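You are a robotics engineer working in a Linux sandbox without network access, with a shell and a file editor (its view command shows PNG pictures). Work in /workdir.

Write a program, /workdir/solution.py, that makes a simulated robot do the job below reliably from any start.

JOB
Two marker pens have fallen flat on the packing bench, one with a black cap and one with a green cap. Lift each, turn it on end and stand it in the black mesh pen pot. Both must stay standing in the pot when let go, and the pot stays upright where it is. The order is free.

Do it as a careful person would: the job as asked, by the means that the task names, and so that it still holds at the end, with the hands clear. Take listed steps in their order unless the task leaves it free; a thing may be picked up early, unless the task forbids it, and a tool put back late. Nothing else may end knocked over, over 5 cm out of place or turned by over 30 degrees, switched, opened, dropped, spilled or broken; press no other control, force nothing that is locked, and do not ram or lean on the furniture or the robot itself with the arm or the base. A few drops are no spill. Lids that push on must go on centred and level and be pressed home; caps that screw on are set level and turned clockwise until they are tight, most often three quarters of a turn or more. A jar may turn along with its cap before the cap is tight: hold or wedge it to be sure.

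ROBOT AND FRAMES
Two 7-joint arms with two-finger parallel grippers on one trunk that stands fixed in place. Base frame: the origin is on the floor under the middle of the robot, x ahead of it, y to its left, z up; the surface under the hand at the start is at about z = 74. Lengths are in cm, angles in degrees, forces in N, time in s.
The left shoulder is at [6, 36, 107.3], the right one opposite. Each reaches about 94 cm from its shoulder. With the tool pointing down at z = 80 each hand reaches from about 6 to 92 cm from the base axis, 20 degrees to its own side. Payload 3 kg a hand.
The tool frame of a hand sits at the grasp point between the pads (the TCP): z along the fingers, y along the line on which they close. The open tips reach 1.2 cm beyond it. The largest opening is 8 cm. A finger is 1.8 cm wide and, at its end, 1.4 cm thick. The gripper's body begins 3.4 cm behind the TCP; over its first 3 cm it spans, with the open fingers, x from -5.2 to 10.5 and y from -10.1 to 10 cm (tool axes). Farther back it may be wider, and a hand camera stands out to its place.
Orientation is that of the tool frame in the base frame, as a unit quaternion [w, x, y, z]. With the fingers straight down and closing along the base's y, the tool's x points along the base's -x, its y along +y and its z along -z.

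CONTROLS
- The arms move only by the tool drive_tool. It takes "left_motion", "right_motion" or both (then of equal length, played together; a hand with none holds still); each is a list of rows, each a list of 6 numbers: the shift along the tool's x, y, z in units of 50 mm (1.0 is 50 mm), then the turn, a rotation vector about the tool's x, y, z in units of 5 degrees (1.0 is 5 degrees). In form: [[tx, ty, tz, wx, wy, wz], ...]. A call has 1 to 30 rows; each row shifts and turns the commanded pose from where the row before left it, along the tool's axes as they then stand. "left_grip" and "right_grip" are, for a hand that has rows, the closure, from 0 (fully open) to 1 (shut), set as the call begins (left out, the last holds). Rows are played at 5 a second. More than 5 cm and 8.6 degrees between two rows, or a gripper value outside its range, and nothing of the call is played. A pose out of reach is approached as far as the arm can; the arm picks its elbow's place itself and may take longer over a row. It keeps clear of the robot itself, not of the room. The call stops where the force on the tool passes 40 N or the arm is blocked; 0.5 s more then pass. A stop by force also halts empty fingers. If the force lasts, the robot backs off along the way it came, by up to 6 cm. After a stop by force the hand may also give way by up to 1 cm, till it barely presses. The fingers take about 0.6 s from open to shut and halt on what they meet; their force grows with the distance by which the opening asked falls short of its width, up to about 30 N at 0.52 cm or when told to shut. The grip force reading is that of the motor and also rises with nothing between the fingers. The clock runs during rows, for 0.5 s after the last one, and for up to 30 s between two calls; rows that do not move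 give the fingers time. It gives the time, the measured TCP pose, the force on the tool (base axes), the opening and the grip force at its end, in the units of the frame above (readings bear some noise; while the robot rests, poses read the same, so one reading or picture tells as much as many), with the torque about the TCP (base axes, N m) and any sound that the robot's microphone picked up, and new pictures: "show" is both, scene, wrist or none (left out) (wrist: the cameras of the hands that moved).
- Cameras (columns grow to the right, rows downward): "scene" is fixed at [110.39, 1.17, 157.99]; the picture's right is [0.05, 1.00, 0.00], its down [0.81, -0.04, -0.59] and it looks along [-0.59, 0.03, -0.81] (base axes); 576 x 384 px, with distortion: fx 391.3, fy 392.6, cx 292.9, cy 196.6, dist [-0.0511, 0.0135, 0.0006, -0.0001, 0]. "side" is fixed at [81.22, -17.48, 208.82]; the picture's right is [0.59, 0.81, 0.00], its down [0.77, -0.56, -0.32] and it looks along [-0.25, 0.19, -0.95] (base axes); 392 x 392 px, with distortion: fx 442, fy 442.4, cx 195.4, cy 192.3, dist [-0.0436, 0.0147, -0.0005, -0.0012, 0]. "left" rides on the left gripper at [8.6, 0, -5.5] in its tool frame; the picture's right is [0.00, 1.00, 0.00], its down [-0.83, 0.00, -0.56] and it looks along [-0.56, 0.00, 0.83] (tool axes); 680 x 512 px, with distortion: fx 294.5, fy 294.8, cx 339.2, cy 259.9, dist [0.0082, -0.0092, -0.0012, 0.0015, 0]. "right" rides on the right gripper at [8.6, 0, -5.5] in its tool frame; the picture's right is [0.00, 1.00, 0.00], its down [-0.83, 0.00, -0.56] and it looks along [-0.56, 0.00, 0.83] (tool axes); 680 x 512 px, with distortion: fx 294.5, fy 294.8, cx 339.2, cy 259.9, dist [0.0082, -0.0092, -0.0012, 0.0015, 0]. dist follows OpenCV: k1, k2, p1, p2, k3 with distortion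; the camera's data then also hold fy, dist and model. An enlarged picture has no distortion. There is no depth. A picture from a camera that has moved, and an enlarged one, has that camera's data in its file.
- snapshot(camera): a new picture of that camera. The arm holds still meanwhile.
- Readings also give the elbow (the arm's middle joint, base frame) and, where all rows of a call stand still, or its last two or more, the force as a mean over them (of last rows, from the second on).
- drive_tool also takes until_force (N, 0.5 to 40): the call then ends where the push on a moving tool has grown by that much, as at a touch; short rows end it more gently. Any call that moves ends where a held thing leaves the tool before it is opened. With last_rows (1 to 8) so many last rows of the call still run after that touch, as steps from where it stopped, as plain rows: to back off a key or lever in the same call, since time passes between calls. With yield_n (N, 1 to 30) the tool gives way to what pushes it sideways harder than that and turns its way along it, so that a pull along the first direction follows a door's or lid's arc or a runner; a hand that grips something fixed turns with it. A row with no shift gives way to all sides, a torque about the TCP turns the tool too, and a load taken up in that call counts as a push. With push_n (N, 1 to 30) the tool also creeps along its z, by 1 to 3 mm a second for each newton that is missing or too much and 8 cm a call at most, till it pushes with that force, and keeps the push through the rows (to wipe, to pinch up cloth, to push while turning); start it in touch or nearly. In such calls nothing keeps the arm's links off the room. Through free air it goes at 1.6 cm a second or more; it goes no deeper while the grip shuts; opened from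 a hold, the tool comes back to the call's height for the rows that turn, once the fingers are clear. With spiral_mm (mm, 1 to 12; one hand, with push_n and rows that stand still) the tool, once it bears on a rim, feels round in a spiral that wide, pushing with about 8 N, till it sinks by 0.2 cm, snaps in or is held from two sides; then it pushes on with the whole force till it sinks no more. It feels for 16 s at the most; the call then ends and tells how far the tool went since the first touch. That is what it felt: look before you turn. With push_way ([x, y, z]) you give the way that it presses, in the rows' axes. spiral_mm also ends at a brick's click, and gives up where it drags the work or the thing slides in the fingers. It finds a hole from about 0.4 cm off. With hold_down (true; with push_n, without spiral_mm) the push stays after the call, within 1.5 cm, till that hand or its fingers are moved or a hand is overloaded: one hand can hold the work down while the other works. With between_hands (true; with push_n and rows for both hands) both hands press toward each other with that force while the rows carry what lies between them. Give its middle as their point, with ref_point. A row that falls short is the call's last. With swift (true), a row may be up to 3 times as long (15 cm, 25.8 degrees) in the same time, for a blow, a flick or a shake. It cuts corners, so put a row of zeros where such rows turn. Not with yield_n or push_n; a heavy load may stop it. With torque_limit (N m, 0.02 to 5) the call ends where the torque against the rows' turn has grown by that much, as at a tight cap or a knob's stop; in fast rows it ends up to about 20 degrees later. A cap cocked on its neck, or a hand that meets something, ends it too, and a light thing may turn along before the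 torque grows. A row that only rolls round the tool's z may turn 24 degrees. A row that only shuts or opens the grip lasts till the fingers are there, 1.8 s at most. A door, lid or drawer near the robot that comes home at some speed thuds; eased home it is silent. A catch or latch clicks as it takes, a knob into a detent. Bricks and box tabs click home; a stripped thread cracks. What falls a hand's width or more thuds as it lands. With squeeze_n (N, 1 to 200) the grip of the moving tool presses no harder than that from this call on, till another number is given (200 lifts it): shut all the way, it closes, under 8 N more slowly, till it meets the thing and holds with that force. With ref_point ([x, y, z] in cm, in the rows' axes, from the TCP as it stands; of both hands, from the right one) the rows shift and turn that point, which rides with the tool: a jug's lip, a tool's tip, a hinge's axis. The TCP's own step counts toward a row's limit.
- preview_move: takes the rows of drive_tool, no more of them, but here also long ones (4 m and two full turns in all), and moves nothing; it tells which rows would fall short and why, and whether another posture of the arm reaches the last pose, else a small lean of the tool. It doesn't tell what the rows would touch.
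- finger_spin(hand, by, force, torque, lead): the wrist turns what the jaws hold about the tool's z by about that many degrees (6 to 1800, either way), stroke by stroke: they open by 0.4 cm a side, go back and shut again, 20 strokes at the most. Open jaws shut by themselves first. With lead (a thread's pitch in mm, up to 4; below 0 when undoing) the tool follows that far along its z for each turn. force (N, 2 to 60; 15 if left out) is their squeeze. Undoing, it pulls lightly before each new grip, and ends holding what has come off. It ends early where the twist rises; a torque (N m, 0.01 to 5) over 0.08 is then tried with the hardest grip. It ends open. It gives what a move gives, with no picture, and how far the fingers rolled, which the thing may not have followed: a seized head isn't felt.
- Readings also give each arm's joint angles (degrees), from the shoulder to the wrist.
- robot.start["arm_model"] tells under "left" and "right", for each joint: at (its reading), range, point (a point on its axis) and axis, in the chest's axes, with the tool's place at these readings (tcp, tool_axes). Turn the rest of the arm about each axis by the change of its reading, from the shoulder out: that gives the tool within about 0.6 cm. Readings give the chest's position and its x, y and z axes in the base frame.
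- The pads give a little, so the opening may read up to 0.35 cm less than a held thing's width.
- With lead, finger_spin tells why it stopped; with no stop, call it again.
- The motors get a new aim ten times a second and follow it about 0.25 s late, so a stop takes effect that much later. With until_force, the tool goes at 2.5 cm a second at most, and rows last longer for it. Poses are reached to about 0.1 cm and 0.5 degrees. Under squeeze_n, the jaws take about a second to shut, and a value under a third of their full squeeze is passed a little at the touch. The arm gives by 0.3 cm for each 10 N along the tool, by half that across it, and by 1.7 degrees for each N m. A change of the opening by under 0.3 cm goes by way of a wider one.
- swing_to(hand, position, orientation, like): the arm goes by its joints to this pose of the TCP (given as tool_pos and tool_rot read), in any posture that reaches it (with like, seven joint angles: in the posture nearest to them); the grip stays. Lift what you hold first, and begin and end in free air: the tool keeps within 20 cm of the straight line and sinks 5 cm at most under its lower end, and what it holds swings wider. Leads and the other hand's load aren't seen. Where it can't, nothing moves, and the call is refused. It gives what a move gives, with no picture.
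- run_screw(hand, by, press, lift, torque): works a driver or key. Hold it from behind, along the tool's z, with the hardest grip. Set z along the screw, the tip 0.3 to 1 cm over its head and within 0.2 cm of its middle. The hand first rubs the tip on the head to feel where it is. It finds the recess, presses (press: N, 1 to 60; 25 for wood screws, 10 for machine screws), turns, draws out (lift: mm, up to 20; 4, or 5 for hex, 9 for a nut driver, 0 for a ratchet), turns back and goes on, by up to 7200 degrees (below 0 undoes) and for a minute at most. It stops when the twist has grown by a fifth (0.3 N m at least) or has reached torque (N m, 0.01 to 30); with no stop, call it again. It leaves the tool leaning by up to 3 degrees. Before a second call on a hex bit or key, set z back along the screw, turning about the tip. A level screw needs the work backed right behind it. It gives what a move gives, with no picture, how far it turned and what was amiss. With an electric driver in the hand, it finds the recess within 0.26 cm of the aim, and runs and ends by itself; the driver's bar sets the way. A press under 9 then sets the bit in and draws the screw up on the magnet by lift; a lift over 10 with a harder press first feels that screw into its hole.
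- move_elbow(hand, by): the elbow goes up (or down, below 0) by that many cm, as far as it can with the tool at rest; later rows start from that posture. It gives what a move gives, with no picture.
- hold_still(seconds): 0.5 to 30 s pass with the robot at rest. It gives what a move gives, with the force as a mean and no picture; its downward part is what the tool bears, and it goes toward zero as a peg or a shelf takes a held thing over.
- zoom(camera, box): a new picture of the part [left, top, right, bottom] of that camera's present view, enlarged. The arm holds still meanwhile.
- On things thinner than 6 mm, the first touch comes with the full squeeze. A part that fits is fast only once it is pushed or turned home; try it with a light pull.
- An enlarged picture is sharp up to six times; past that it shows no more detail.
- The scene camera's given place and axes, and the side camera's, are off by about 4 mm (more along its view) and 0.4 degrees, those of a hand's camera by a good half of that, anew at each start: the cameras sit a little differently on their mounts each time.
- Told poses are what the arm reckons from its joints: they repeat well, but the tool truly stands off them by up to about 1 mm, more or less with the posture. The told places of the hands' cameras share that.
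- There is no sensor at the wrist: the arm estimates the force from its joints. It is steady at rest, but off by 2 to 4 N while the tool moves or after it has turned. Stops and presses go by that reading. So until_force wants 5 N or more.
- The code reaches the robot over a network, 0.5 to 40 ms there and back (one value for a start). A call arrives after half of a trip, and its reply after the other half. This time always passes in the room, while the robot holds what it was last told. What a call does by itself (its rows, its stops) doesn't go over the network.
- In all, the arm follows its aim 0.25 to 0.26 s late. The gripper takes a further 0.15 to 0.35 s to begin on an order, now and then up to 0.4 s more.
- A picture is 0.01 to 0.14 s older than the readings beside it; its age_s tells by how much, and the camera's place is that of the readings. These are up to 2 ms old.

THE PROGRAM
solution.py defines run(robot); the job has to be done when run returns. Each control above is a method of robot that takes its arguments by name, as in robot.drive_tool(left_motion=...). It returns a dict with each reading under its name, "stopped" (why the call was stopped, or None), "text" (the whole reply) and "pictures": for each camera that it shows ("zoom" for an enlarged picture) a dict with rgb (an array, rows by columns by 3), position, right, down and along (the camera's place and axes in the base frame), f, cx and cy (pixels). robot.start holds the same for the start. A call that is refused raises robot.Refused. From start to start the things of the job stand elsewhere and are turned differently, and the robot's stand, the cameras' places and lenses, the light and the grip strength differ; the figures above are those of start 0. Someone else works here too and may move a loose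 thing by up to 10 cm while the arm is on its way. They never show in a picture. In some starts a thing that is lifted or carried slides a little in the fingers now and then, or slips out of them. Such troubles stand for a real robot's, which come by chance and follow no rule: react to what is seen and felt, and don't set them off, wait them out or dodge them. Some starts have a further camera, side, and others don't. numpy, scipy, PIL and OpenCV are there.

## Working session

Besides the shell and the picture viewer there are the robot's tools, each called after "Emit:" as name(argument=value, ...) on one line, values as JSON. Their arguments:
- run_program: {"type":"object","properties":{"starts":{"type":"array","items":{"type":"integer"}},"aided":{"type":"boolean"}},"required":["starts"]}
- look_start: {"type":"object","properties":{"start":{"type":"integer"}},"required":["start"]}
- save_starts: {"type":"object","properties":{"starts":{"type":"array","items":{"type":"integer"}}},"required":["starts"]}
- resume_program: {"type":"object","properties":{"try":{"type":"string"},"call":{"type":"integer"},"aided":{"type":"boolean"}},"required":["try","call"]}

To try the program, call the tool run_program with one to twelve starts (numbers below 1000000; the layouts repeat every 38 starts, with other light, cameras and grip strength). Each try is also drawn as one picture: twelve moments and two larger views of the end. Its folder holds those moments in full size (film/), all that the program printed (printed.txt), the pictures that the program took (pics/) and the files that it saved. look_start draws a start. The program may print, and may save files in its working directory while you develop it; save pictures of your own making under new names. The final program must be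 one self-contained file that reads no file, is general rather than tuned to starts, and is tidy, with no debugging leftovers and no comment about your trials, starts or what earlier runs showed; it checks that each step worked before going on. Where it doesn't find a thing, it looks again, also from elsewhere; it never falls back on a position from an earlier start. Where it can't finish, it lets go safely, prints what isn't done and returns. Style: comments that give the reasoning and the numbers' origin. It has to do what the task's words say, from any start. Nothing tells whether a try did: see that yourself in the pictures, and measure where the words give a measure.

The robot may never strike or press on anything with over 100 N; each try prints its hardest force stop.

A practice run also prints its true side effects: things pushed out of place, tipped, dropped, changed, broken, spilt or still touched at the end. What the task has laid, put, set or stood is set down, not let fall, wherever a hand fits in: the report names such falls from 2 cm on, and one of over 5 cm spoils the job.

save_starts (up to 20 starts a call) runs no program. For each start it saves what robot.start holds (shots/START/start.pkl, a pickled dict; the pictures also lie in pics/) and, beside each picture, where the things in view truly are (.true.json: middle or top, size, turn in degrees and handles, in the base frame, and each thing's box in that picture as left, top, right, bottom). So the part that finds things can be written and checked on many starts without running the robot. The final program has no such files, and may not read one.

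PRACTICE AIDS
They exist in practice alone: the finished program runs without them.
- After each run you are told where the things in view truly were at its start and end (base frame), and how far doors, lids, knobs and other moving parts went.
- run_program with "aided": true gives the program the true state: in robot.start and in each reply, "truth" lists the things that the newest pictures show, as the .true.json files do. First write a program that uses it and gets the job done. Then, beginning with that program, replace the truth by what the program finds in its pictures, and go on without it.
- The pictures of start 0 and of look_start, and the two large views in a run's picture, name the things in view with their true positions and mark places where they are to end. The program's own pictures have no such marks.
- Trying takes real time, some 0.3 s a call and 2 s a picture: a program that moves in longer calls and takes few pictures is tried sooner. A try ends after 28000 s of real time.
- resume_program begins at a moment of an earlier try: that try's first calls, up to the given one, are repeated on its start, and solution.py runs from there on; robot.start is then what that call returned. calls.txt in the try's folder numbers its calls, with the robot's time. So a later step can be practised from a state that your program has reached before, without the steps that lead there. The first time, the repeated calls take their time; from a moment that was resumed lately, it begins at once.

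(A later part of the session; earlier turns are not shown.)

Emit:
run_program(starts=[7,1,3,4,6,9,12,13,14,16,18,19], aided=true)

```text
start 7: the program ran to its end; ended at 693 s after 541 calls; force stops 0; side effects: pot of pens was pushed out of place; picture: runs/008_start7/film.png
truly, at the start (base frame, cm): marker pen middle [56.4, 39.8, 74.9], turned -19.0 degrees; pot of pens top [78.2, 25.0, 74.4], turned -68.0 degrees; marker pen middle [85.3, -20.7, 74.9], turned 66.0 degrees; pen pot middle [78.2, 25.0, 78.9], turned -68.0 degrees
truly, at the end (base frame, cm): marker pen middle [83.9, 22.8, 80.6], turned 153.0 degrees; pot of pens top [85.0, 23.5, 74.4], turned -67.0 degrees; marker pen middle [84.9, 24.4, 80.6], turned 154.0 degrees; tare button middle [70.5, -52.0, 77.7], slid to -0.0 (shut 0.0, open 0.3)
truly, parts that move: tare button slides from 0 (shut) to 3 (open) mm: -0 at the start, -0 to -0 on the way, -0 at the end; small box lid turns from 0 (shut) to 125 (open) degrees: -0 at the start, -0 to -0 on the way, -0 at the end
Not done: the black pen does not stand in the pot; it is nowhere to be seen.
Not done: the green pen does not stand in the pot; it is nowhere to be seen.

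start 1: the program did not end by itself; ended at 189 s after 146 calls; force stops 0; side effects: none; picture: runs/008_start1/film.png
truly, at the start (base frame, cm): marker pen middle [84.5, 2.1, 74.9], turned 131.0 degrees; pot of pens top [91.7, -22.2, 74.4], turned 68.0 degrees; marker pen middle [49.6, -55.7, 74.9], turned -70.0 degrees; relay box middle [74.0, 54.1, 76.0], turned -82.0 degrees; sensor box middle [72.5, 67.1, 75.5], turned -96.0 degrees; small box lid middle [75.9, 35.7, 79.5], turned to -0.0 degrees (shut 0.0, open 125.0)
truly, at the end (base frame, cm): marker pen middle [92.3, -22.2, 81.1], turned 55.0 degrees; pot of pens top [91.7, -22.2, 74.4], turned 68.0 degrees; marker pen middle [89.5, -22.9, 81.1], turned 13.0 degrees; pen pot middle [91.7, -22.2, 78.9], turned 68.0 degrees; parcel scale middle [86.8, -54.5, 77.0], turned -90.0 degrees; tare button middle [70.5, -62.0, 77.7], slid to -0.0 (shut 0.0, open 0.3); relay box middle [74.0, 54.1, 76.0], turned -82.0 degrees
truly, parts that move: small box lid turns from 0 (shut) to 125 (open) degrees: -0 at the start, -0 to -0 on the way, -0 at the end; tare button slides from 0 (shut) to 3 (open) mm: -0 at the start, -0 to -0 on the way, -0 at the end

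start 3: the program ran to its end; ended at 164 s after 121 calls; force stops 0; side effects: none; picture: runs/008_start3/film.png
truly, at the start (base frame, cm): marker pen middle [72.3, -17.8, 74.9], turned -82.0 degrees; pot of pens top [82.1, -30.1, 74.4], turned 165.0 degrees; marker pen middle [54.8, -43.2, 74.9], turned -135.0 degrees; tare button middle [70.5, -62.0, 77.7], slid to -0.0 (shut 0.0, open 0.3); small box lid middle [75.9, 34.7, 79.5], turned to -0.0 degrees (shut 0.0, open 125.0); small box middle [78.0, 34.6, 77.5], turned -92.0 degrees; pen pot middle [82.1, -30.1, 78.9], turned 165.0 degrees
truly, at the end (base frame, cm): marker pen middle [84.2, -29.7, 81.2], turned -176.0 degrees; pot of pens top [82.1, -30.1, 74.4], turned 165.0 degrees; marker pen middle [80.3, -30.3, 81.1], turned 9.0 degrees; tare button middle [70.5, -62.0, 77.7], slid to -0.0 (shut 0.0, open 0.3)
truly, parts that move: tare button slides from 0 (shut) to 3 (open) mm: -0 at the start, -0 to -0 on the way, -0 at the end; small box lid turns from 0 (shut) to 125 (open) degrees: -0 at the start, -0 to -0 on the way, -0 at the end
Both pens stand in the pot.

start 4: the program ran to its end; ended at 237 s after 181 calls; force stops 0; side effects: none; picture: runs/008_start4/film.png
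truly, at the start (base frame, cm): marker pen middle [74.7, 8.3, 74.9], turned 164.0 degrees; pot of pens top [68.6, -18.4, 74.4], turned -164.0 degrees; marker pen middle [54.2, -28.0, 74.9], turned -116.0 degrees; pen pot middle [68.6, -18.4, 78.9], turned -164.0 degrees
truly, at the end (base frame, cm): marker pen middle [70.2, -19.9, 81.1], turned 139.0 degrees; pot of pens top [68.6, -18.4, 74.4], turned -164.0 degrees; marker pen middle [66.5, -18.2, 81.1], turned -4.0 degrees; tare button middle [65.5, -57.0, 77.7], slid to -0.0 (shut 0.0, open 0.3); small box lid middle [70.9, 57.6, 79.5], turned to -0.0 degrees (shut 0.0, open 125.0); small box middle [73.1, 57.5, 77.5], turned -92.0 degrees
truly, parts that move: small box lid turns from 0 (shut) to 125 (open) degrees: -0 at the start, -0 to -0 on the way, -0 at the end; tare button slides from 0 (shut) to 3 (open) mm: -0 at the start, -0 to -0 on the way, -0 at the end
Not done: the green pen does not stand in the pot; it is nowhere to be seen.

start 6: the program ran to its end; ended at 191 s after 149 calls; force stops 0; side effects: none; picture: runs/008_start6/film.png
truly, at the start (base frame, cm): marker pen middle [55.8, 28.6, 74.9], turned -22.0 degrees; pot of pens top [80.0, 3.9, 74.4], turned -105.0 degrees; marker pen middle [87.2, -12.2, 74.9], turned -173.0 degrees; pen pot middle [80.0, 3.9, 78.9], turned -105.0 degrees; small box lid middle [80.9, 52.6, 79.5], turned to -0.0 degrees (shut 0.0, open 125.0); small box middle [83.0, 52.5, 77.5], turned -92.0 degrees
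truly, at the end (base frame, cm): marker pen middle [80.4, 3.5, 81.1], turned -19.0 degrees; pot of pens top [80.0, 3.9, 74.4], turned -105.0 degrees; marker pen middle [78.1, 4.3, 81.1], turned 33.0 degrees
truly, parts that move: small box lid turns from 0 (shut) to 125 (open) degrees: -0 at the start, -0 to -0 on the way, -0 at the end; tare button slides from 0 (shut) to 3 (open) mm: -0 at the start, -0 to -0 on the way, -0 at the end
Not done: the black pen does not stand in the pot; it is nowhere to be seen.

start 9: the program did not end by itself; ended at 148 s after 108 calls; force stops 0; side effects: none; picture: runs/008_start9/film.png
truly, at the start (base frame, cm): marker pen middle [46.6, 7.4, 74.9], turned 155.0 degrees; pot of pens top [85.6, 6.8, 74.4], turned -71.0 degrees; marker pen middle [52.6, -24.0, 74.9], turned 4.0 degrees; tare button middle [65.5, -32.0, 77.7], slid to -0.0 (shut 0.0, open 0.3); pen pot middle [85.6, 6.8, 78.9], turned -71.0 degrees
truly, at the end (base frame, cm): marker pen middle [86.4, 6.6, 81.1], turned -26.0 degrees; pot of pens top [85.6, 6.8, 74.4], turned -71.0 degrees; marker pen middle [83.8, 7.5, 81.1], turned -5.0 degrees; pen pot middle [85.6, 6.8, 78.9], turned -71.0 degrees; tare button middle [65.5, -32.0, 77.7], slid to -0.0 (shut 0.0, open 0.3)
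truly, parts that move: tare button slides from 0 (shut) to 3 (open) mm: -0 at the start, -0 to -0 on the way, -0 at the end; small box lid turns from 0 (shut) to 125 (open) degrees: -0 at the start, -0 to -0 on the way, -0 at the end

start 12: the program ran to its end; ended at 154 s after 110 calls; force stops 0; side effects: none; picture: runs/008_start12/film.png
truly, at the start (base frame, cm): marker pen middle [66.9, 16.1, 74.9], turned -160.0 degrees; pot of pens top [84.8, -2.6, 74.4], turned 70.0 degrees; marker pen middle [49.2, -14.2, 74.9], turned -110.0 degrees; tare button middle [65.5, -52.0, 77.7], slid to -0.0 (shut 0.0, open 0.3); parcel scale middle [81.7, -44.5, 77.0], turned -90.0 degrees; pen pot middle [84.8, -2.6, 78.9], turned 70.0 degrees; small box lid middle [70.9, 46.1, 79.5], turned to -0.0 degrees (shut 0.0, open 125.0); small box middle [73.1, 46.0, 77.5], turned -92.0 degrees
truly, at the end (base frame, cm): marker pen middle [85.2, -5.0, 81.1], turned -94.0 degrees; pot of pens top [84.9, -2.8, 74.4], turned 69.0 degrees; marker pen middle [86.0, -1.7, 81.1], turned 10.0 degrees; tare button middle [65.5, -52.0, 77.7], slid to -0.0 (shut 0.0, open 0.3); small box lid middle [70.9, 46.1, 79.5], turned to -0.0 degrees (shut 0.0, open 125.0); small box middle [73.1, 46.0, 77.5], turned -92.0 degrees; relay box middle [69.0, 64.5, 76.0], turned -82.0 degrees
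truly, parts that move: tare button slides from 0 (shut) to 3 (open) mm: -0 at the start, -0 to -0 on the way, -0 at the end; small box lid turns from 0 (shut) to 125 (open) degrees: -0 at the start, -0 to -0 on the way, -0 at the end
Both pens stand in the pot.

start 13: the program ran to its end; ended at 116 s after 81 calls; force stops 0; side effects: none; picture: runs/008_start13/film.png
truly, at the start (base frame, cm): marker pen middle [70.0, 5.9, 74.9], turned 15.0 degrees; pot of pens top [86.7, -19.1, 74.4], turned 87.0 degrees; marker pen middle [57.7, -56.5, 74.9], turned 72.0 degrees; pen pot middle [86.7, -19.1, 78.9], turned 87.0 degrees; small box lid middle [70.9, 41.5, 79.5], turned to -0.0 degrees (shut 0.0, open 125.0); tare button middle [65.5, -57.0, 77.7], slid to -0.0 (shut 0.0, open 0.3); small box middle [73.0, 41.4, 77.5], turned -92.0 degrees
truly, at the end (base frame, cm): marker pen middle [88.8, -18.6, 81.2], turned -171.0 degrees; pot of pens top [86.7, -19.1, 74.4], turned 87.0 degrees; marker pen middle [84.8, -19.5, 81.1], turned 6.0 degrees; tare button middle [65.5, -57.0, 77.7], slid to -0.0 (shut 0.0, open 0.3); small box lid middle [70.9, 41.5, 79.5], turned to -0.0 degrees (shut 0.0, open 125.0); relay box middle [69.0, 59.9, 76.0], turned -82.0 degrees; small box middle [73.0, 41.4, 77.5], turned -92.0 degrees
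truly, parts that move: small box lid turns from 0 (shut) to 125 (open) degrees: -0 at the start, -0 to -0 on the way, -0 at the end; tare button slides from 0 (shut) to 3 (open) mm: -0 at the start, -0 to -0 on the way, -0 at the end
Both pens stand in the pot.

start 14: the program did not end by itself; ended at 114 s after 79 calls; force stops 0; side effects: none; picture: runs/008_start14/film.png
truly, at the start (base frame, cm): marker pen middle [40.5, 23.9, 74.9], turned 104.0 degrees; pot of pens top [84.2, -21.4, 74.4], turned 8.0 degrees; marker pen middle [69.4, -19.2, 74.9], turned -155.0 degrees; tare button middle [65.5, -62.0, 77.7], slid to -0.0 (shut 0.0, open 0.3); pen pot middle [84.2, -21.4, 78.9], turned 8.0 degrees; parcel scale middle [81.7, -54.5, 77.0], turned -90.0 degrees
truly, at the end (base frame, cm): marker pen middle [82.5, -21.7, 81.0], turned 15.0 degrees; pot of pens top [84.2, -21.4, 74.4], turned 8.0 degrees; marker pen middle [69.4, -19.2, 74.9], turned -155.0 degrees; relay box middle [69.0, 71.0, 76.0], turned -82.0 degrees; small box lid middle [70.9, 52.6, 79.5], turned to -0.0 degrees (shut 0.0, open 125.0); sensor box middle [67.5, 84.0, 75.5], turned -96.0 degrees; encoder box middle [82.0, 74.0, 76.5], turned -76.0 degrees; small box middle [73.1, 52.5, 77.5], turned -92.0 degrees; fuse box middle [79.0, 86.0, 75.2], turned -102.0 degrees; tare button middle [65.5, -62.0, 77.7], slid to -0.0 (shut 0.0, open 0.3); packing slip middle [70.0, 104.0, 74.0], its own corners [[64.4, 111.1, 74.0], [65.2, 96.3, 74.0], [75.7, 96.9, 74.0], [74.9, 111.6, 74.0]], 100% lying open; belt direction switch middle [104.7, 68.7, 81.6], turned to 0.0 degrees (shut 0.0, open 90.0); belt stop button middle [104.7, 74.9, 81.0], slid to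 -0.0 (shut 0.0, open 0.3); belt speed dial middle [104.8, 62.0, 81.6], turned to 45.0 degrees (shut 0.0, open 90.0); belt start button middle [104.7, 80.2, 81.0], slid to -0.0 (shut 0.0, open 0.3)
truly, parts that move: tare button slides from 0 (shut) to 3 (open) mm: -0 at the start, -0 to -0 on the way, -0 at the end; small box lid turns from 0 (shut) to 125 (open) degrees: -0 at the start, -0 to -0 on the way, -0 at the end; belt speed dial turns from 0 (shut) to 90 (open) degrees: 45 at the start, 45 to 45 on the way, 45 at the end; belt direction switch turns from 0 (shut) to 90 (open) degrees: 0 at the start, 0 to 0 on the way, 0 at the end; emergency stop slides from 0 (shut) to 8 (open) mm: 0 at the start, 0 to 0 on the way, 0 at the end; belt stop button slides from 0 (shut) to 3 (open) mm: -0 at the start, -0 to -0 on the way, -0 at the end; belt start button slides from 0 (shut) to 3 (open) mm: -0 at the start, -0 to -0 on the way, -0 at the end

start 16: the program ran to its end; ended at 416 s after 306 calls; force stops 0; side effects: none; picture: runs/008_start16/film.png
truly, at the start (base frame, cm): marker pen middle [68.5, 40.3, 74.9], turned -139.0 degrees; pot of pens top [76.4, 23.9, 74.4], turned -123.0 degrees; marker pen middle [83.8, -19.6, 74.9], turned 177.0 degrees; pen pot middle [76.4, 23.9, 78.9], turned -123.0 degrees; small box lid middle [75.9, 57.6, 79.5], turned to -0.0 degrees (shut 0.0, open 125.0); small box middle [78.1, 57.5, 77.5], turned -92.0 degrees
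truly, at the end (base frame, cm): marker pen middle [77.2, 23.9, 81.1], turned -15.0 degrees; pot of pens top [76.4, 23.9, 74.4], turned -123.0 degrees; marker pen middle [73.7, 22.9, 81.7], turned -48.0 degrees; tare button middle [70.5, -57.0, 77.7], slid to -0.0 (shut 0.0, open 0.3); small box lid middle [75.9, 57.6, 79.5], turned to -0.0 degrees (shut 0.0, open 125.0)
truly, parts that move: small box lid turns from 0 (shut) to 125 (open) degrees: -0 at the start, -0 to -0 on the way, -0 at the end; tare button slides from 0 (shut) to 3 (open) mm: -0 at the start, -0 to -0 on the way, -0 at the end
Not done: the green pen does not stand in the pot; it is nowhere to be seen.

start 18: the program ran to its end; ended at 219 s after 153 calls; force stops 0; side effects: none; picture: runs/008_start18/film.png
truly, at the start (base frame, cm): marker pen middle [65.7, 23.7, 74.9], turned 67.0 degrees; pot of pens top [75.0, -15.2, 74.4], turned 78.0 degrees; marker pen middle [64.7, -28.5, 74.9], turned -10.0 degrees; pen pot middle [75.0, -15.2, 78.9], turned 78.0 degrees
truly, at the end (base frame, cm): marker pen middle [76.9, -17.0, 81.1], turned 150.0 degrees; pot of pens top [75.4, -15.6, 74.4], turned 78.0 degrees; marker pen middle [77.3, -15.4, 80.9], turned 148.0 degrees; tare button middle [65.5, -57.0, 77.7], slid to -0.0 (shut 0.0, open 0.3); small box lid middle [70.9, 57.6, 79.5], turned to -0.0 degrees (shut 0.0, open 125.0); small box middle [73.0, 57.5, 77.5], turned -92.0 degrees
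truly, parts that move: small box lid turns from 0 (shut) to 125 (open) degrees: -0 at the start, -0 to -0 on the way, -0 at the end; tare button slides from 0 (shut) to 3 (open) mm: -0 at the start, -0 to -0 on the way, -0 at the end
Both pens stand in the pot.

start 19: the program ran to its end; ended at 202 s after 134 calls; force stops 0; side effects: none; picture: runs/008_start19/film.png
truly, at the start (base frame, cm): marker pen middle [80.3, 10.7, 74.9], turned -174.0 degrees; pot of pens top [80.5, -23.4, 74.4], turned 157.0 degrees; marker pen middle [80.5, -12.4, 74.9], turned -11.0 degrees; pen pot middle [80.5, -23.4, 78.9], turned 157.0 degrees; small box lid middle [70.9, 52.6, 79.5], turned to -0.0 degrees (shut 0.0, open 125.0); tare button middle [65.5, -62.0, 77.7], slid to -0.0 (shut 0.0, open 0.3); small box middle [73.1, 52.5, 77.5], turned -92.0 degrees
truly, at the end (base frame, cm): marker pen middle [82.6, -23.2, 81.2], turned 7.0 degrees; pot of pens top [80.5, -23.4, 74.4], turned 157.0 degrees; marker pen middle [78.6, -23.7, 81.1], turned 5.0 degrees; tare button middle [65.5, -62.0, 77.7], slid to -0.0 (shut 0.0, open 0.3); small box lid middle [70.9, 52.6, 79.5], turned to -0.0 degrees (shut 0.0, open 125.0); small box middle [73.1, 52.5, 77.5], turned -92.0 degrees
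truly, parts that move: small box lid turns from 0 (shut) to 125 (open) degrees: -0 at the start, -0 to -0 on the way, -0 at the end; tare button slides from 0 (shut) to 3 (open) mm: -0 at the start, -0 to -0 on the way, -0 at the end
Both pens stand in the pot.
```

```bash
cd /workdir && ls && ls dev dev/src && wc -l dev/src/*.py dev/debug.py && ls -d tries/* 2>/dev/null | tail -20
```

```text
dev
pics
runs
shots
solution.py
start0
dev:
aided1.py
all.py
brief.py
debug.py
ed.py
hand.py
held.pkl
held_data.py
lib.py
lst.py
m1.png
m2.png
mk.sh
mont.py
mounts.py
pm.py
show.py
slip.py
src
t_fit.py
t_held.py
t_held2.py
t_pad.py
t_plan.py
t_search.py
t_stereo.py
t_stereo2.py

dev/src:
a_head.py
b_view.py
c_find.py
d_hand.py
e_arm.py
f_plan.py
g_job.py
  137 dev/src/a_head.py
  136 dev/src/b_view.py
  204 dev/src/c_find.py
   60 dev/src/d_hand.py
  182 dev/src/e_arm.py
  164 dev/src/f_plan.py
  300 dev/src/g_job.py
   72 dev/debug.py
 1255 total
```

```bash
cd /workdir && cat dev/src/a_head.py dev/src/b_view.py
```

```text
"""Stand two fallen marker pens in the mesh pen pot.

A pen is gripped near one end with the hand leaning back from it. Tipping the
hand through a right angle then turns the pen on end, with the fingers high
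enough on it to set it on the pot's floor, and with both pen and pot in view of
the hand's camera. A pen that no arm can take straight to the pot in that way
is first laid down in a better place. Every step is checked by sight; after a
miss or a drop the pen is looked for afresh.

Lengths are in cm and angles in degrees, in the base frame unless said otherwise.
"""
from collections import namedtuple
from contextlib import suppress
from functools import cache, cached_property
from itertools import chain, product

import cv2
import numpy as np
from scipy.spatial import cKDTree
from scipy.spatial.transform import Rotation

# ---------------------------------------------------------------- the things

BENCH = 74.0                    # height of the bench top, as given

# The markers' and the pot's sizes, measured in enlarged pictures. Places on a
# pen count from its middle towards the cap.
PEN_HALF = 6.75
PLUG_END = -5.95                # a short coloured plug, then the white barrel
CAP_START = 1.9
BARREL_R, CAP_R, CAP_TIP_R = 0.84, 0.9, 0.67
POT_R, POT_INNER_R = 4.0, 3.7
POT_FLOOR, POT_RIM = BENCH + 0.4, BENCH + 9.8
RIM_BAND = 0.6                  # height of the solid band round the mouth

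COLOURS = ("black", "green")
UP = np.array([0.0, 0.0, 1.0])


# ------------------------------------------------------------------ geometry

def norm(v):
    return np.sqrt(np.einsum("...i,...i", v, v))


def unit(v):
    return v / np.maximum(norm(v), 1e-9)[..., None]


def wrap(angle):
    return (angle + 180.0) % 360.0 - 180.0


def heading(yaw, rise=0.0):
    """Unit vector(s) at a compass angle, raised by an angle from the level."""
    yaw, rise = np.broadcast_arrays(np.radians(yaw), np.radians(rise))
    return np.stack([np.cos(yaw) * np.cos(rise), np.sin(yaw) * np.cos(rise), np.sin(rise)], -1)


def bearing(v):
    return np.degrees(np.arctan2(v[..., 1], v[..., 0]))


def grid(*axes):
    """Every combination of the given values, one to a row."""
    return np.stack(np.meshgrid(*axes, indexing="ij"), -1).reshape(-1, len(axes)).astype(float)


def at_height(v, z):
    """Points or poses with another z."""
    return np.concatenate([v[..., :2], z + 0 * v[..., :1], v[..., 3:]], -1)


def shifted(pose, by):
    return pose + np.r_[by, 0, 0, 0]


# A pose is [x, y, z, yaw, pitch, roll]. With all angles zero the fingers point
# down and the camera looks ahead; pitch swings the fingers towards the yaw's
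# heading. The yaw is not wrapped, so it also tells how the wrist is wound.
FINGERS_DOWN = np.diag([-1.0, 1.0, -1.0])


def axes_of(pose):
    angles = np.asarray(pose)[..., 3:] * [1, -1, 1]
    return Rotation.from_euler("ZYX", angles, degrees=True).as_matrix() @ FINGERS_DOWN


def pose_of(position, axes, near_yaw):
    yaw, pitch, roll = Rotation.from_matrix(axes @ FINGERS_DOWN).as_euler("ZYX", degrees=True)
    return np.r_[position, near_yaw + wrap(yaw - near_yaw), -pitch, roll]


def placed(points, poses):
    """Points in tool axes, put into the base frame at one pose or at each of many."""
    return points @ axes_of(poses).mT + poses[..., None, :3]


class Pen(namedtuple("Pen", "middle axis")):
    """Where a pen is; the axis points to the cap."""

    def at(self, along):
        return self.middle + np.multiply.outer(along, self.axis)

    def ends(self):
        """The lower end and the upper end."""
        return sorted(self.at([-PEN_HALF, PEN_HALF]), key=lambda end: end[2])

    def distance(self, points):
        """From the points to the pen's surface."""
        offset = points - self.middle
        along = offset @ self.axis
        beyond = np.abs(along) - PEN_HALF
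        beside = norm(offset - along[..., None] * self.axis) - CAP_R
        return np.where(beyond > 0, np.hypot(beyond, np.maximum(beside, 0)), beside)

    def skin(self, margin=0.0):
        """Points over the pen's surface, or over a sleeve round it."""
        across = np.linalg.svd(self.axis[None])[2][1:]
        ring = (CAP_R + margin) * heading(np.arange(0, 360, 30))[:, :2] @ across
        return (self.at(np.linspace(-1, 1, 28) * (PEN_HALF + margin))[:, None] + ring).reshape(-1, 3)

    def in_tool(self, pose):
        axes = axes_of(pose)
        return Pen((self.middle - pose[:3]) @ axes, self.axis @ axes)

    def in_base(self, pose):
        axes = axes_of(pose)
        return Pen(pose[:3] + axes @ self.middle, axes @ self.axis)


def pot_skin(centre, margin=0.0):
    """Points round the pot's rim and foot, or round a sleeve over it."""
    ring = np.r_[centre, 0] + (POT_INNER_R + margin) * heading(np.arange(0, 360, 5))
    return np.r_[ring + (POT_RIM + margin / 2) * UP, ring + BENCH * UP]


# ------------------------------------------------------------------ pictures

class View:
    """A picture with its camera; what it shows is read off at points in space."""

    def __init__(self, picture):
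        self.rgb = np.asarray(picture["rgb"], np.float32) / 255
        self.position = np.array(picture["position"], float)
        self.axes = np.array([picture["right"], picture["down"], picture["along"]], float)
        self.focal = picture["f"], picture.get("fy", picture["f"])
        self.centre = picture["cx"], picture["cy"]
        self.distortion = [float(k) for k in picture.get("dist", np.zeros(5))]
        # Red and blue alone make the green cap as dark as the black one.
        self.grey = (self.rgb[..., 0] + self.rgb[..., 2]) / 2
        self.open = np.ones_like(self.grey)
        self._slopes = {}

    def project(self, points):
        local = ((points - self.position).reshape(-1, 3) @ self.axes.T).astype(np.float32)
        depth = np.maximum(local[:, 2], 1e-3)
        # Clipping keeps the lens polynomial from folding far points back into the picture.
        x, y = np.clip(local[:, 0] / depth, -1.5, 1.5), np.clip(local[:, 1] / depth, -1.5, 1.5)
        k1, k2, p1, p2, k3 = self.distortion
        r2 = x * x + y * y
        stretch = 1 + r2 * (k1 + r2 * (k2 + r2 * k3)) + 2 * (p1 * y + p2 * x)
        pixels = np.stack([(x * stretch + p2 * r2) * self.focal[0] + self.centre[0],
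                           (y * stretch + p1 * r2) * self.focal[1] + self.centre[1]], -1)
        return pixels.astype(np.float32).reshape(*np.shape(points)[:-1], 2)

    def on_level(self, points, z):
        """Where the lines of sight through the points reach a height."""
        rays = points - self.position
        return self.position + rays * ((z - self.position[2]) / rays[:, 2])[:, None]

    @staticmethod
    def sample(image, pixels):
        """The image's channels at pixels of any shape; zero outside the picture."""
        count, width = pixels.size // 2, 4096       # OpenCV takes at most 32767 rows or columns
        padded = np.zeros(((count // width + 1) * width, 2), np.float32)
        padded[:count] = pixels.reshape(-1, 2)
        values = cv2.remap(image, padded.reshape(-1, width, 2), None, cv2.INTER_LINEAR)
        return values.reshape(len(padded), -1)[:count].reshape(*pixels.shape[:-1], values.size // len(padded))

    def covered(self, solid):
        """The pixels that the convex hull of some points covers."""
        hull = cv2.convexHull(self.project(solid).reshape(-1, 2).round().astype(np.int32))
        return cv2.fillConvexPoly(np.zeros(self.grey.shape, np.uint8), hull, 1) > 0

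    @cached_property
    def _tones(self):
        # Logarithms turn shade and colour cast into offsets, which drop out of differences.
        light = np.log(cv2.GaussianBlur(self.grey, (0, 0), 0.6) + 0.04)
        green = np.log(cv2.GaussianBlur(self.rgb[..., 1], (0, 0), 0.6) + 0.04) - light
        return np.dstack([light, green, self.open])

    def tones(self, points):
        """Lightness and greenness at the points, and whether each is in sight."""
        light, green, seen = np.moveaxis(self.sample(self._tones, self.project(points)), -1, 0)
        return light, green, seen > 0.99

    def edges(self, points, tangents, outwards, blur):
        """How steeply the picture brightens outwards across an outline, less
        its slope along the outline, so that grain and mesh count for nothing."""
        if blur not in self._slopes:
            smooth = cv2.GaussianBlur(self.grey, (0, 0), blur)
            level = cv2.GaussianBlur(self.grey, (0, 0), 3 * blur + 3) + 0.1
            self._slopes[blur] = np.dstack(np.gradient(smooth)[::-1]) * (self.open * (blur + 1) / level)[..., None]
        pixels = self.project(points)
        along = unit(self.project(points + 0.05 * tangents) - pixels)
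        across = along[..., ::-1] * np.float32([1, -1])
        across *= np.sign(((self.project(points + 0.05 * outwards) - pixels) * across).sum(-1, keepdims=True))
        slope = self.sample(self._slopes[blur], pixels)
        rise = (slope * across).sum(-1)
        return np.sign(rise) * np.maximum(np.abs(rise) - np.abs((slope * along).sum(-1)), 0)


def mean_where(values, seen):
    return (values * seen).sum(-1) / np.maximum(seen.sum(-1), 1e-6)


def climb(score, start, spread, rounds=8, count=160):
    """Cross-entropy search: draw around the best so far, keep the best eighth, repeat."""
    random = np.random.default_rng(0)
    best, shape = np.array(start, float), np.diag(np.square(spread))
    for _ in range(rounds):
        trials = np.r_[[best], random.multivariate_normal(best, shape, count)]
        elite = trials[np.argsort(-score(trials))[:count // 8]]
        shape = 0.1 * shape + 0.9 * (elite - best).T @ (elite - best) / len(elite)
        best = np.average(elite, axis=0, weights=np.arange(len(elite), 0, -1) ** 2)
    return best


def edge_points(views, middle, known):
    """Places in space of the sharp edges round a point, by stereo between
    views of one hand's camera. Each edge in the last view gets the height at
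    which the other views show the same edge. Known solids are left out."""
    cell, level = 0.12, BENCH + 5       # about one pixel, on a plane half as high as the things
    ticks = np.arange(-25, 25, cell)    # half a pen, the hand, and some to spare
    plan = (grid(ticks, ticks, [0]) + at_height(middle, level)).reshape(len(ticks), len(ticks), 3)
    slopes = []
    for view in views:
        light, _, seen = view.tones(plan)
        seen = cv2.erode(seen.astype(np.float32), np.ones((11, 11)))
        slopes.append(np.dstack(np.gradient(cv2.GaussianBlur(light, (0, 0), 1.0))) * seen[..., None])

    def local(a, b):
        return cv2.blur(a[..., 0] * b[..., 0] + a[..., 1] * b[..., 1], (7, 7))

    own = slopes[-1]
    own_energy = local(own, own)
    heights = BENCH + np.arange(-1.2, 15.0, 0.3)
    matches = np.zeros((len(heights), *own_energy.shape), np.float32)
    for match, z in zip(matches, heights):
        for view, slope in zip(views[:-1], slopes[:-1]):
            # Between level planes, parallax is a shift and a scale, which two cells fix.
            cells = (view.on_level(views[-1].on_level(plan[0, :2], z), level) - plan[0, 0]) / cell
            scale = cells[1, 1] - cells[0, 1]
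            other = cv2.warpAffine(slope, np.array([[scale, 0, cells[0, 1]], [0, scale, cells[0, 0]]]), match.shape,
                                   flags=cv2.INTER_LINEAR | cv2.WARP_INVERSE_MAP)
            # Steel changes its brightness with the viewpoint, so a change of contrast counts only in part.
            energy = local(other, other)
            likeness = local(own, other) / (0.7 * np.sqrt(np.abs(own_energy * energy)) + 0.15 * (own_energy + energy) + 1e-5)
            # A view in which the edge is hidden, or stands before something else, has no veto.
            match += np.maximum(likeness, 0.3) / (len(views) - 1)
    steepness = norm(own)
    crest = steepness > np.maximum(0.6 * cv2.dilate(steepness, np.ones((7, 7))), 0.015)    # grain slopes less
    sharp = steepness > 1.25 * norm(cv2.GaussianBlur(own, (0, 0), 2.5))     # a shadow's edge is soft already
    keep = crest & sharp & (matches.max(0) > 0.68)
    for solid in known:
        keep &= View.sample(views[-1].covered(solid).astype(np.float32), views[-1].project(plan))[..., 0] == 0
    points = views[-1].on_level(plan[keep], heights[matches.argmax(0)[keep]])
    # Stray matches stand alone, while a true edge has dozens of points to the centimetre.
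    points = points[cKDTree(points).query_ball_point(points, 1.0, return_length=True) >= 20]
    return np.unique(np.round(points / 0.4), axis=0) * 0.4
```

```bash
cd /workdir && cat dev/src/c_find.py dev/src/d_hand.py
```

```text
# ------------------------------------------------------------- finding a pen

def pen_frame(view, middle, axis):
    """For pens seen from a camera: the way to the camera and the way across,
    both square to the axis, and the camera's distance from the axis."""
    to_eye = view.position - middle
    to_eye = to_eye - (to_eye * axis).sum(-1, keepdims=True) * axis
    facing = unit(to_eye)
    return facing, np.cross(axis, facing), np.maximum(norm(to_eye), 1.5)


def in_frame(coefficients, *directions):
    """Points or vectors given by their parts along three directions, for each of many frames."""
    return coefficients @ np.stack(directions, 1)


# Spots on and round a pen as (along, across, towards the camera). Those on it
# keep off the middle line, where the print and the highlight are.
PEN_SPOTS = {
    "barrel": grid([-5.3, -3.8, -0.5, 1.1], [-0.35, 0.35], [0.75]),
    "cap": grid([2.4, 4.2, 6.0], [-0.35, 0.35], [0.75]),
    "plug": grid([-6.35], [-0.3, 0.3], [0.75]),
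    "round": np.r_[grid([2.8, 5.6, -6.3], [-2.1, 2.1], [0]), [[8.2, 0, 0], [-8.2, 0, 0]]],
}


def pen_pattern(view, middle, axis, colour):
    """How well each of many pens matches the picture's tones, up to 1: a dark
    plug, a white barrel and a dark cap of the right colour, with room round them."""
    facing, across, _ = pen_frame(view, middle, axis)
    light, green, seen = {}, {}, {}
    for part, spots in PEN_SPOTS.items():
        light[part], green[part], seen[part] = view.tones(middle[:, None] + in_frame(spots, axis, across, facing))

    def share(part, difference, enough):
        return mean_where(np.clip(difference / enough, -1, 1), seen[part])

    white, ink = (mean_where(light[part], seen[part])[:, None] for part in ("barrel", "cap"))
    # Against the barrel, a green cap is greener by about 0.7 and a black one by 0.
    tint = green["cap"] - mean_where(green["barrel"], seen["barrel"])[:, None] - 0.22
    tests = np.array([share("barrel", light["barrel"] - ink, 0.8),
                      share("cap", white - light["cap"], 0.8),
                      share("plug", white - light["plug"], 0.5) + 0.6 * ~seen["plug"].any(1),
                      share("cap", tint if colour == "green" else -tint, 0.12),
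                      0.5 + 0.5 * share("round", np.abs(light["round"] - ink) - 0.3, 0.3)])
    return (tests.mean(0) + tests.min(0)) / 2 * (seen["cap"].any(1) & seen["barrel"].any(1))


def pen_outline(view, middle, axis, blur):
    """How sharply the picture shows each pen's flanks, colour changes and ends."""
    facing, across, distance = pen_frame(view, middle, axis)
    stations, hands = grid(np.linspace(-6.4, 5.4, 12), [-1, 1]).T
    radius = np.where(stations < CAP_START, BARREL_R, CAP_R)
    graze = radius / distance[:, None]      # from near by, the flanks seen lie short of the widest place
    outwards = in_frame(np.stack([0 * graze, hands * np.sqrt(1 - graze ** 2), graze], -1), axis, across, facing)
    points = middle[:, None] + stations[:, None] * axis[:, None] + radius[:, None] * outwards
    flanks = np.abs(view.edges(points, axis[:, None], outwards, blur))

    rings = []
    turns = np.radians([-45, -22, 0, 22, 45])[:, None]
    eye_along = ((view.position - middle) * axis).sum(-1)
    for station, radius, is_end in ((PLUG_END, BARREL_R, False), (CAP_START, BARREL_R, False),
                                    (-PEN_HALF, BARREL_R, True), (PEN_HALF, CAP_TIP_R, True)):
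        # Where an end's face is in sight, its far half forms the outline.
        half = np.where(is_end & (eye_along / station > 1), -1, 1)[:, None, None] * facing[:, None]
        points = (middle + station * axis)[:, None] + radius * (np.cos(turns) * half + np.sin(turns) * across[:, None])
        rise = view.edges(points, np.cos(turns) * across[:, None] - np.sin(turns) * half,
                          -np.sign(station) * axis[:, None], blur)
        rings.append(np.abs(rise) if is_end else np.maximum(rise, 0))
    # The root lets many fair edges outweigh a few strong ones.
    return np.sqrt(np.concatenate([flanks, *rings], 1)).mean(1)


def pen_score(view, middle, axis, colour, blur):
    return pen_outline(view, middle, axis, blur) + 0.5 * pen_pattern(view, middle, axis, colour)


def fit_pen(views, colour, pen, spread, blurs=(3.0, 1.0)):
    """Refine a pen's place. The spread is how far off it may be: along, across
    and upwards in cm, then sideways and upwards in degrees. Returns the pen and
    how well the better half of the views bear it out."""
    level = unit(np.cross(pen.axis, views[-1].position - pen.middle if abs(pen.axis[2]) > 0.5 else UP))
    frame = np.array([pen.axis, level, np.cross(level, pen.axis)])

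    def unpack(x):
        return pen.middle + x[:, :3] @ frame, unit(pen.axis + np.radians(x[:, 3:]) @ frame[1:])

    def scores(x, blur):
        return np.array([pen_score(view, *unpack(x), colour, blur) for view in views])

    best, spread = np.zeros(5), np.array(spread, float)
    for blur in blurs:
        best = climb(lambda x: scores(x, blur).mean(0), best, spread)
        spread = spread * 0.4
    middle, axis = unpack(best[None])
    return Pen(middle[0], axis[0]), np.sort(scores(best[None], blurs[-1])[:, 0])[len(views) // 2:].mean()


def search_pen(views, colour, places, axes, wanted):
    """The likeliest few pens whose cap begins at one of the places and points along one of the axes."""
    # Where white barrel meets dark cap there is a strong step in lightness.
    step = 0
    for view in views:
        light, _, seen = view.tones(places[:, None] + grid([-0.6, 0, 0.6], [-0.6, 0, 0.6]) @ view.axes[:2])
        step = step + (np.ptp(light, axis=1) > 0.6) * seen.all(1) - 0.4 * seen.all(1)
    places = places[step > 0]
    middle = (places[:, None] - CAP_START * axes).reshape(-1, 3).astype(np.float32)
    axis = np.tile(axes.astype(np.float32), (len(places), 1))
    above_bench = middle[:, 2] - PEN_HALF * np.abs(axis[:, 2]) > BENCH - 0.3
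    middle, axis = middle[above_bench], axis[above_bench]

    # Six spots down the pen weed out nearly all; the rest get the full pattern.
    rough = np.zeros(len(middle))
    for view in views:
        skin = middle + 0.7 * unit(view.position - middle).astype(np.float32)
        light, _, seen = view.tones(skin + np.float32([-6.4, 2.7, 5.6, -5.0, -2.2, 0.8])[:, None, None] * axis)
        white = light[3:].min(0)
        rough += np.clip(white - light[1:3].max(0), 0, 0.8) * (1 + np.clip(white - light[0], 0, 0.5)) * seen.all(0)
    top = np.argsort(-rough)[:20000]
    middle, axis = middle[top], axis[top]
    score = sum(np.maximum(pen_pattern(view, middle, axis, colour), 0) ** 3 for view in views)
    found = []
    while len(found) < wanted and np.any(score > 0.1):
        found.append(Pen(middle[score.argmax()].astype(float), axis[score.argmax()].astype(float)))
        score[norm(middle - found[-1].middle) + PEN_HALF * norm(axis - found[-1].axis) < 4] = 0
    return found


def fit_held_pen(view, pose, colour, held):
    """Where a pen sits in the fingers now (tool axes), and its score. It can only
    have slid and swung in the plane between the pads."""
    slide, sink, swing = grid(np.arange(-3.6, 3.7, 0.3), [-0.8, -0.4, 0, 0.4], np.arange(-90, 31, 5)).T
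    turn = Rotation.from_rotvec(swing[:, None] * [0, 1, 0], degrees=True)
    away = unit(held.middle - held.axis * (held.middle @ held.axis))
    middle = placed(turn.apply(held.at(slide) + sink[:, None] * away), pose)
    axis = turn.apply(held.axis) @ axes_of(pose).T
    # From the hand's camera a swing shows only faintly, so small ones are favoured.
    best = np.argmax(pen_score(view, middle, axis, colour, 5.0) - 0.002 * np.sqrt(25 * np.abs(swing)))
    pen, score = fit_pen([view], colour, Pen(middle[best], axis[best]), [0.2, 0.15, 0.2, 1.0, 2.5], (5.0, 1.5))
    return pen.in_tool(pose), score


# ----------------------------------------------------------- finding the pot

def pot_pattern(view, centres):
    """How well a pot at each place matches the picture's tones, up to 1: a dark
    rim round a lighter mouth, over a dark floor, with lighter ground on both sides."""
    centres = np.c_[centres, np.zeros(len(centres))]
    near = unit((view.position - centres) * [1, 1, 0])

    def ring(radius, z, turns):
        """Lightness round the pot; turn 0 is nearest to the camera."""
        spots = radius * heading(turns) + z * UP
        return view.tones(centres[:, None] + in_frame(spots, near, np.cross(UP, near), UP + 0 * near))[::2]

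    def darker(inner, outer, enough):
        seen = inner[1] & outer[1]
        return mean_where(np.clip((outer[0] - inner[0]) / enough, -1, 1), seen) * (seen.mean(1) > 0.4)

    far, front = np.linspace(80, 280, 11), np.linspace(-90, 90, 7)
    rim = ring(3.85, POT_RIM - 0.2, far)
    tests = np.array([darker(rim, ring(4.9, POT_RIM + 0.3, far), 0.6),
                      darker(rim, ring(2.7, POT_RIM - 0.7, far), 0.3),
                      darker(ring(3.0, POT_FLOOR, front), ring(5.2, BENCH, front), 0.6)])
    return (tests.mean(0) + tests.min(0)) / 2


def pot_outline(view, centres, blur):
    """How sharply the picture shows the edges of the rim and the foot of a pot at each place."""
    centres = np.c_[centres, np.zeros(len(centres))]
    near = bearing(view.position - centres.mean(0))
    far, front = np.linspace(80, 280, 24), np.linspace(-70, 70, 12)
    rises = []
    for radius, z, turns, outwards in ((POT_R, POT_RIM - 0.1, far, 1),
                                       (POT_INNER_R, POT_RIM - RIM_BAND, far[3:-3:2], -1),
                                       (POT_INNER_R, POT_RIM - 0.1, front, -1),
                                       (POT_R, POT_RIM - RIM_BAND, front, 1),
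                                       (POT_R - 0.1, BENCH + 0.1, front, 1)):
        spokes = heading(near + turns)
        rises.append(view.edges(centres[:, None] + radius * spokes + z * UP, np.cross(UP, spokes), outwards * spokes, blur))
    return np.sqrt(np.maximum(np.concatenate(rises, 1), 0)).mean(1)


def fit_pot(views, centre, spread, blurs=(3.0, 1.0)):
    """Refine the pot's place; also returns how sharply the views show it there."""
    def score(centres, blur):
        return np.mean([pot_outline(view, centres, blur) for view in views], 0)

    for blur in blurs:
        centre = climb(lambda x: score(x, blur), centre, [spread, spread], rounds=4, count=64)
        spread *= 0.4
    return centre, score(centre[None], blurs[-1])[0]


def search_pot(views, places, wanted):
    """The likeliest few of the places."""
    score = sum(np.maximum(pot_pattern(view, places), 0) ** 3 for view in views)
    found = []
    while len(found) < wanted and np.any(score > 0.05):
        found.append(places[score.argmax()])
        score[norm(places - found[-1]) < 5] = 0
    return found


# ------------------------------------------------------------ the hand's bulk

def box(low, high):
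    """Points at most 1 cm apart over the faces of a box."""
    points = grid(*(np.linspace(a, b, int(np.ceil(b - a)) + 1) for a, b in zip(low, high)))
    return points[(np.isclose(points, low) | np.isclose(points, high)).any(1)]


# In tool axes, from the robot's description and from pictures of the hand.
PALM = box([-2.0, -10.2, -10.4], [2.0, 10.2, -3.4])
HAND = np.concatenate([
    PALM,
    box([-5.3, -1.6, -8.3], [-3.0, 1.6, -4.5]),                             # block on the palm's back
    box([-4.5, -4.5, -17.0], [4.5, 4.5, -11.0]),                            # wrist
    box([-1.3] * 3, [1.3] * 3) @ Rotation.from_euler("y", 34, degrees=True).as_matrix() + [9.3, 0, -6.6],   # camera
    np.linspace([2.5, 0, -9.0], [8.0, 0, -6.7], 7),                         # its stalk
])
TIP_Z, TIP_HALF_WIDTH = 1.2, 0.9


def fingers(gap):
    """The two fingers: each a tip 1.4 thick on a shank that bows outwards."""
    one = np.r_[box([-TIP_HALF_WIDTH, 0, -0.7], [TIP_HALF_WIDTH, 1.4, TIP_Z]), box([-1.0, 1.4, -3.4], [1.0, 2.7, -2.0])]
    one[:, 1] += gap / 2
    return one, one * [1, -1, 1]


def hand_view(picture, pose, gap, offset=np.zeros(3)):
    """A hand camera's picture, with its place corrected and the hand's own parts left out."""
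    view = View(picture)
    view.position += axes_of(pose) @ offset
    palm_face = grid([-1.3, 1.3], [-10, 10], [-3.4, -5.0])      # its rounded edge hides less than PALM would
    for part in (*fingers(gap), palm_face):
        view.open *= ~view.covered(placed(part, pose))
    return view


# Edges of one dark finger pad that the hand's camera sees, with y from the pad's face.
PAD_EDGES = np.array([[[0.88, 0.1, 0.85], [0.88, 0.9, 0.85]], [[0.88, 0.97, 0.8], [0.88, 0.97, -0.63]],
                      [[0.88, 0.96, -0.63], [0.88, 0.2, -0.63]], [[0.88, 0.9, -0.63], [-0.88, 0.9, -0.63]],
                      [[-0.88, 0.9, -0.63], [-0.88, 0, -0.63]], [[-0.88, 0, -0.63], [-0.88, 0, 0]]])


def camera_offset(picture, pose, gap):
    """How far the hand's camera sits off its told place (tool axes), from where it sees the open pads."""
    view = View(picture)
    edges = PAD_EDGES + [0, gap / 2, 0]
    first, last = placed(np.r_[edges, edges * [1, -1, 1]], pose).swapaxes(0, 1)
    points = np.concatenate(np.linspace(first, last, 7)[1:-1])
    tangents = np.tile(unit(last - first), (5, 1))

    def score(offsets, blur):
        rise = view.edges(points - offsets[:, None], tangents, np.cross(tangents, view.axes[2]), blur)
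        return np.sqrt(np.abs(rise)).mean(1)

    ticks = np.linspace(-0.6, 0.6, 19)      # three times the mounting error that is given
    offsets = grid(ticks, ticks, 1.5 * ticks[::2]) @ view.axes
    return climb(lambda x: score(x, 1.0), offsets[score(offsets, 1.5).argmax()], [0.08] * 3) @ axes_of(pose)
```

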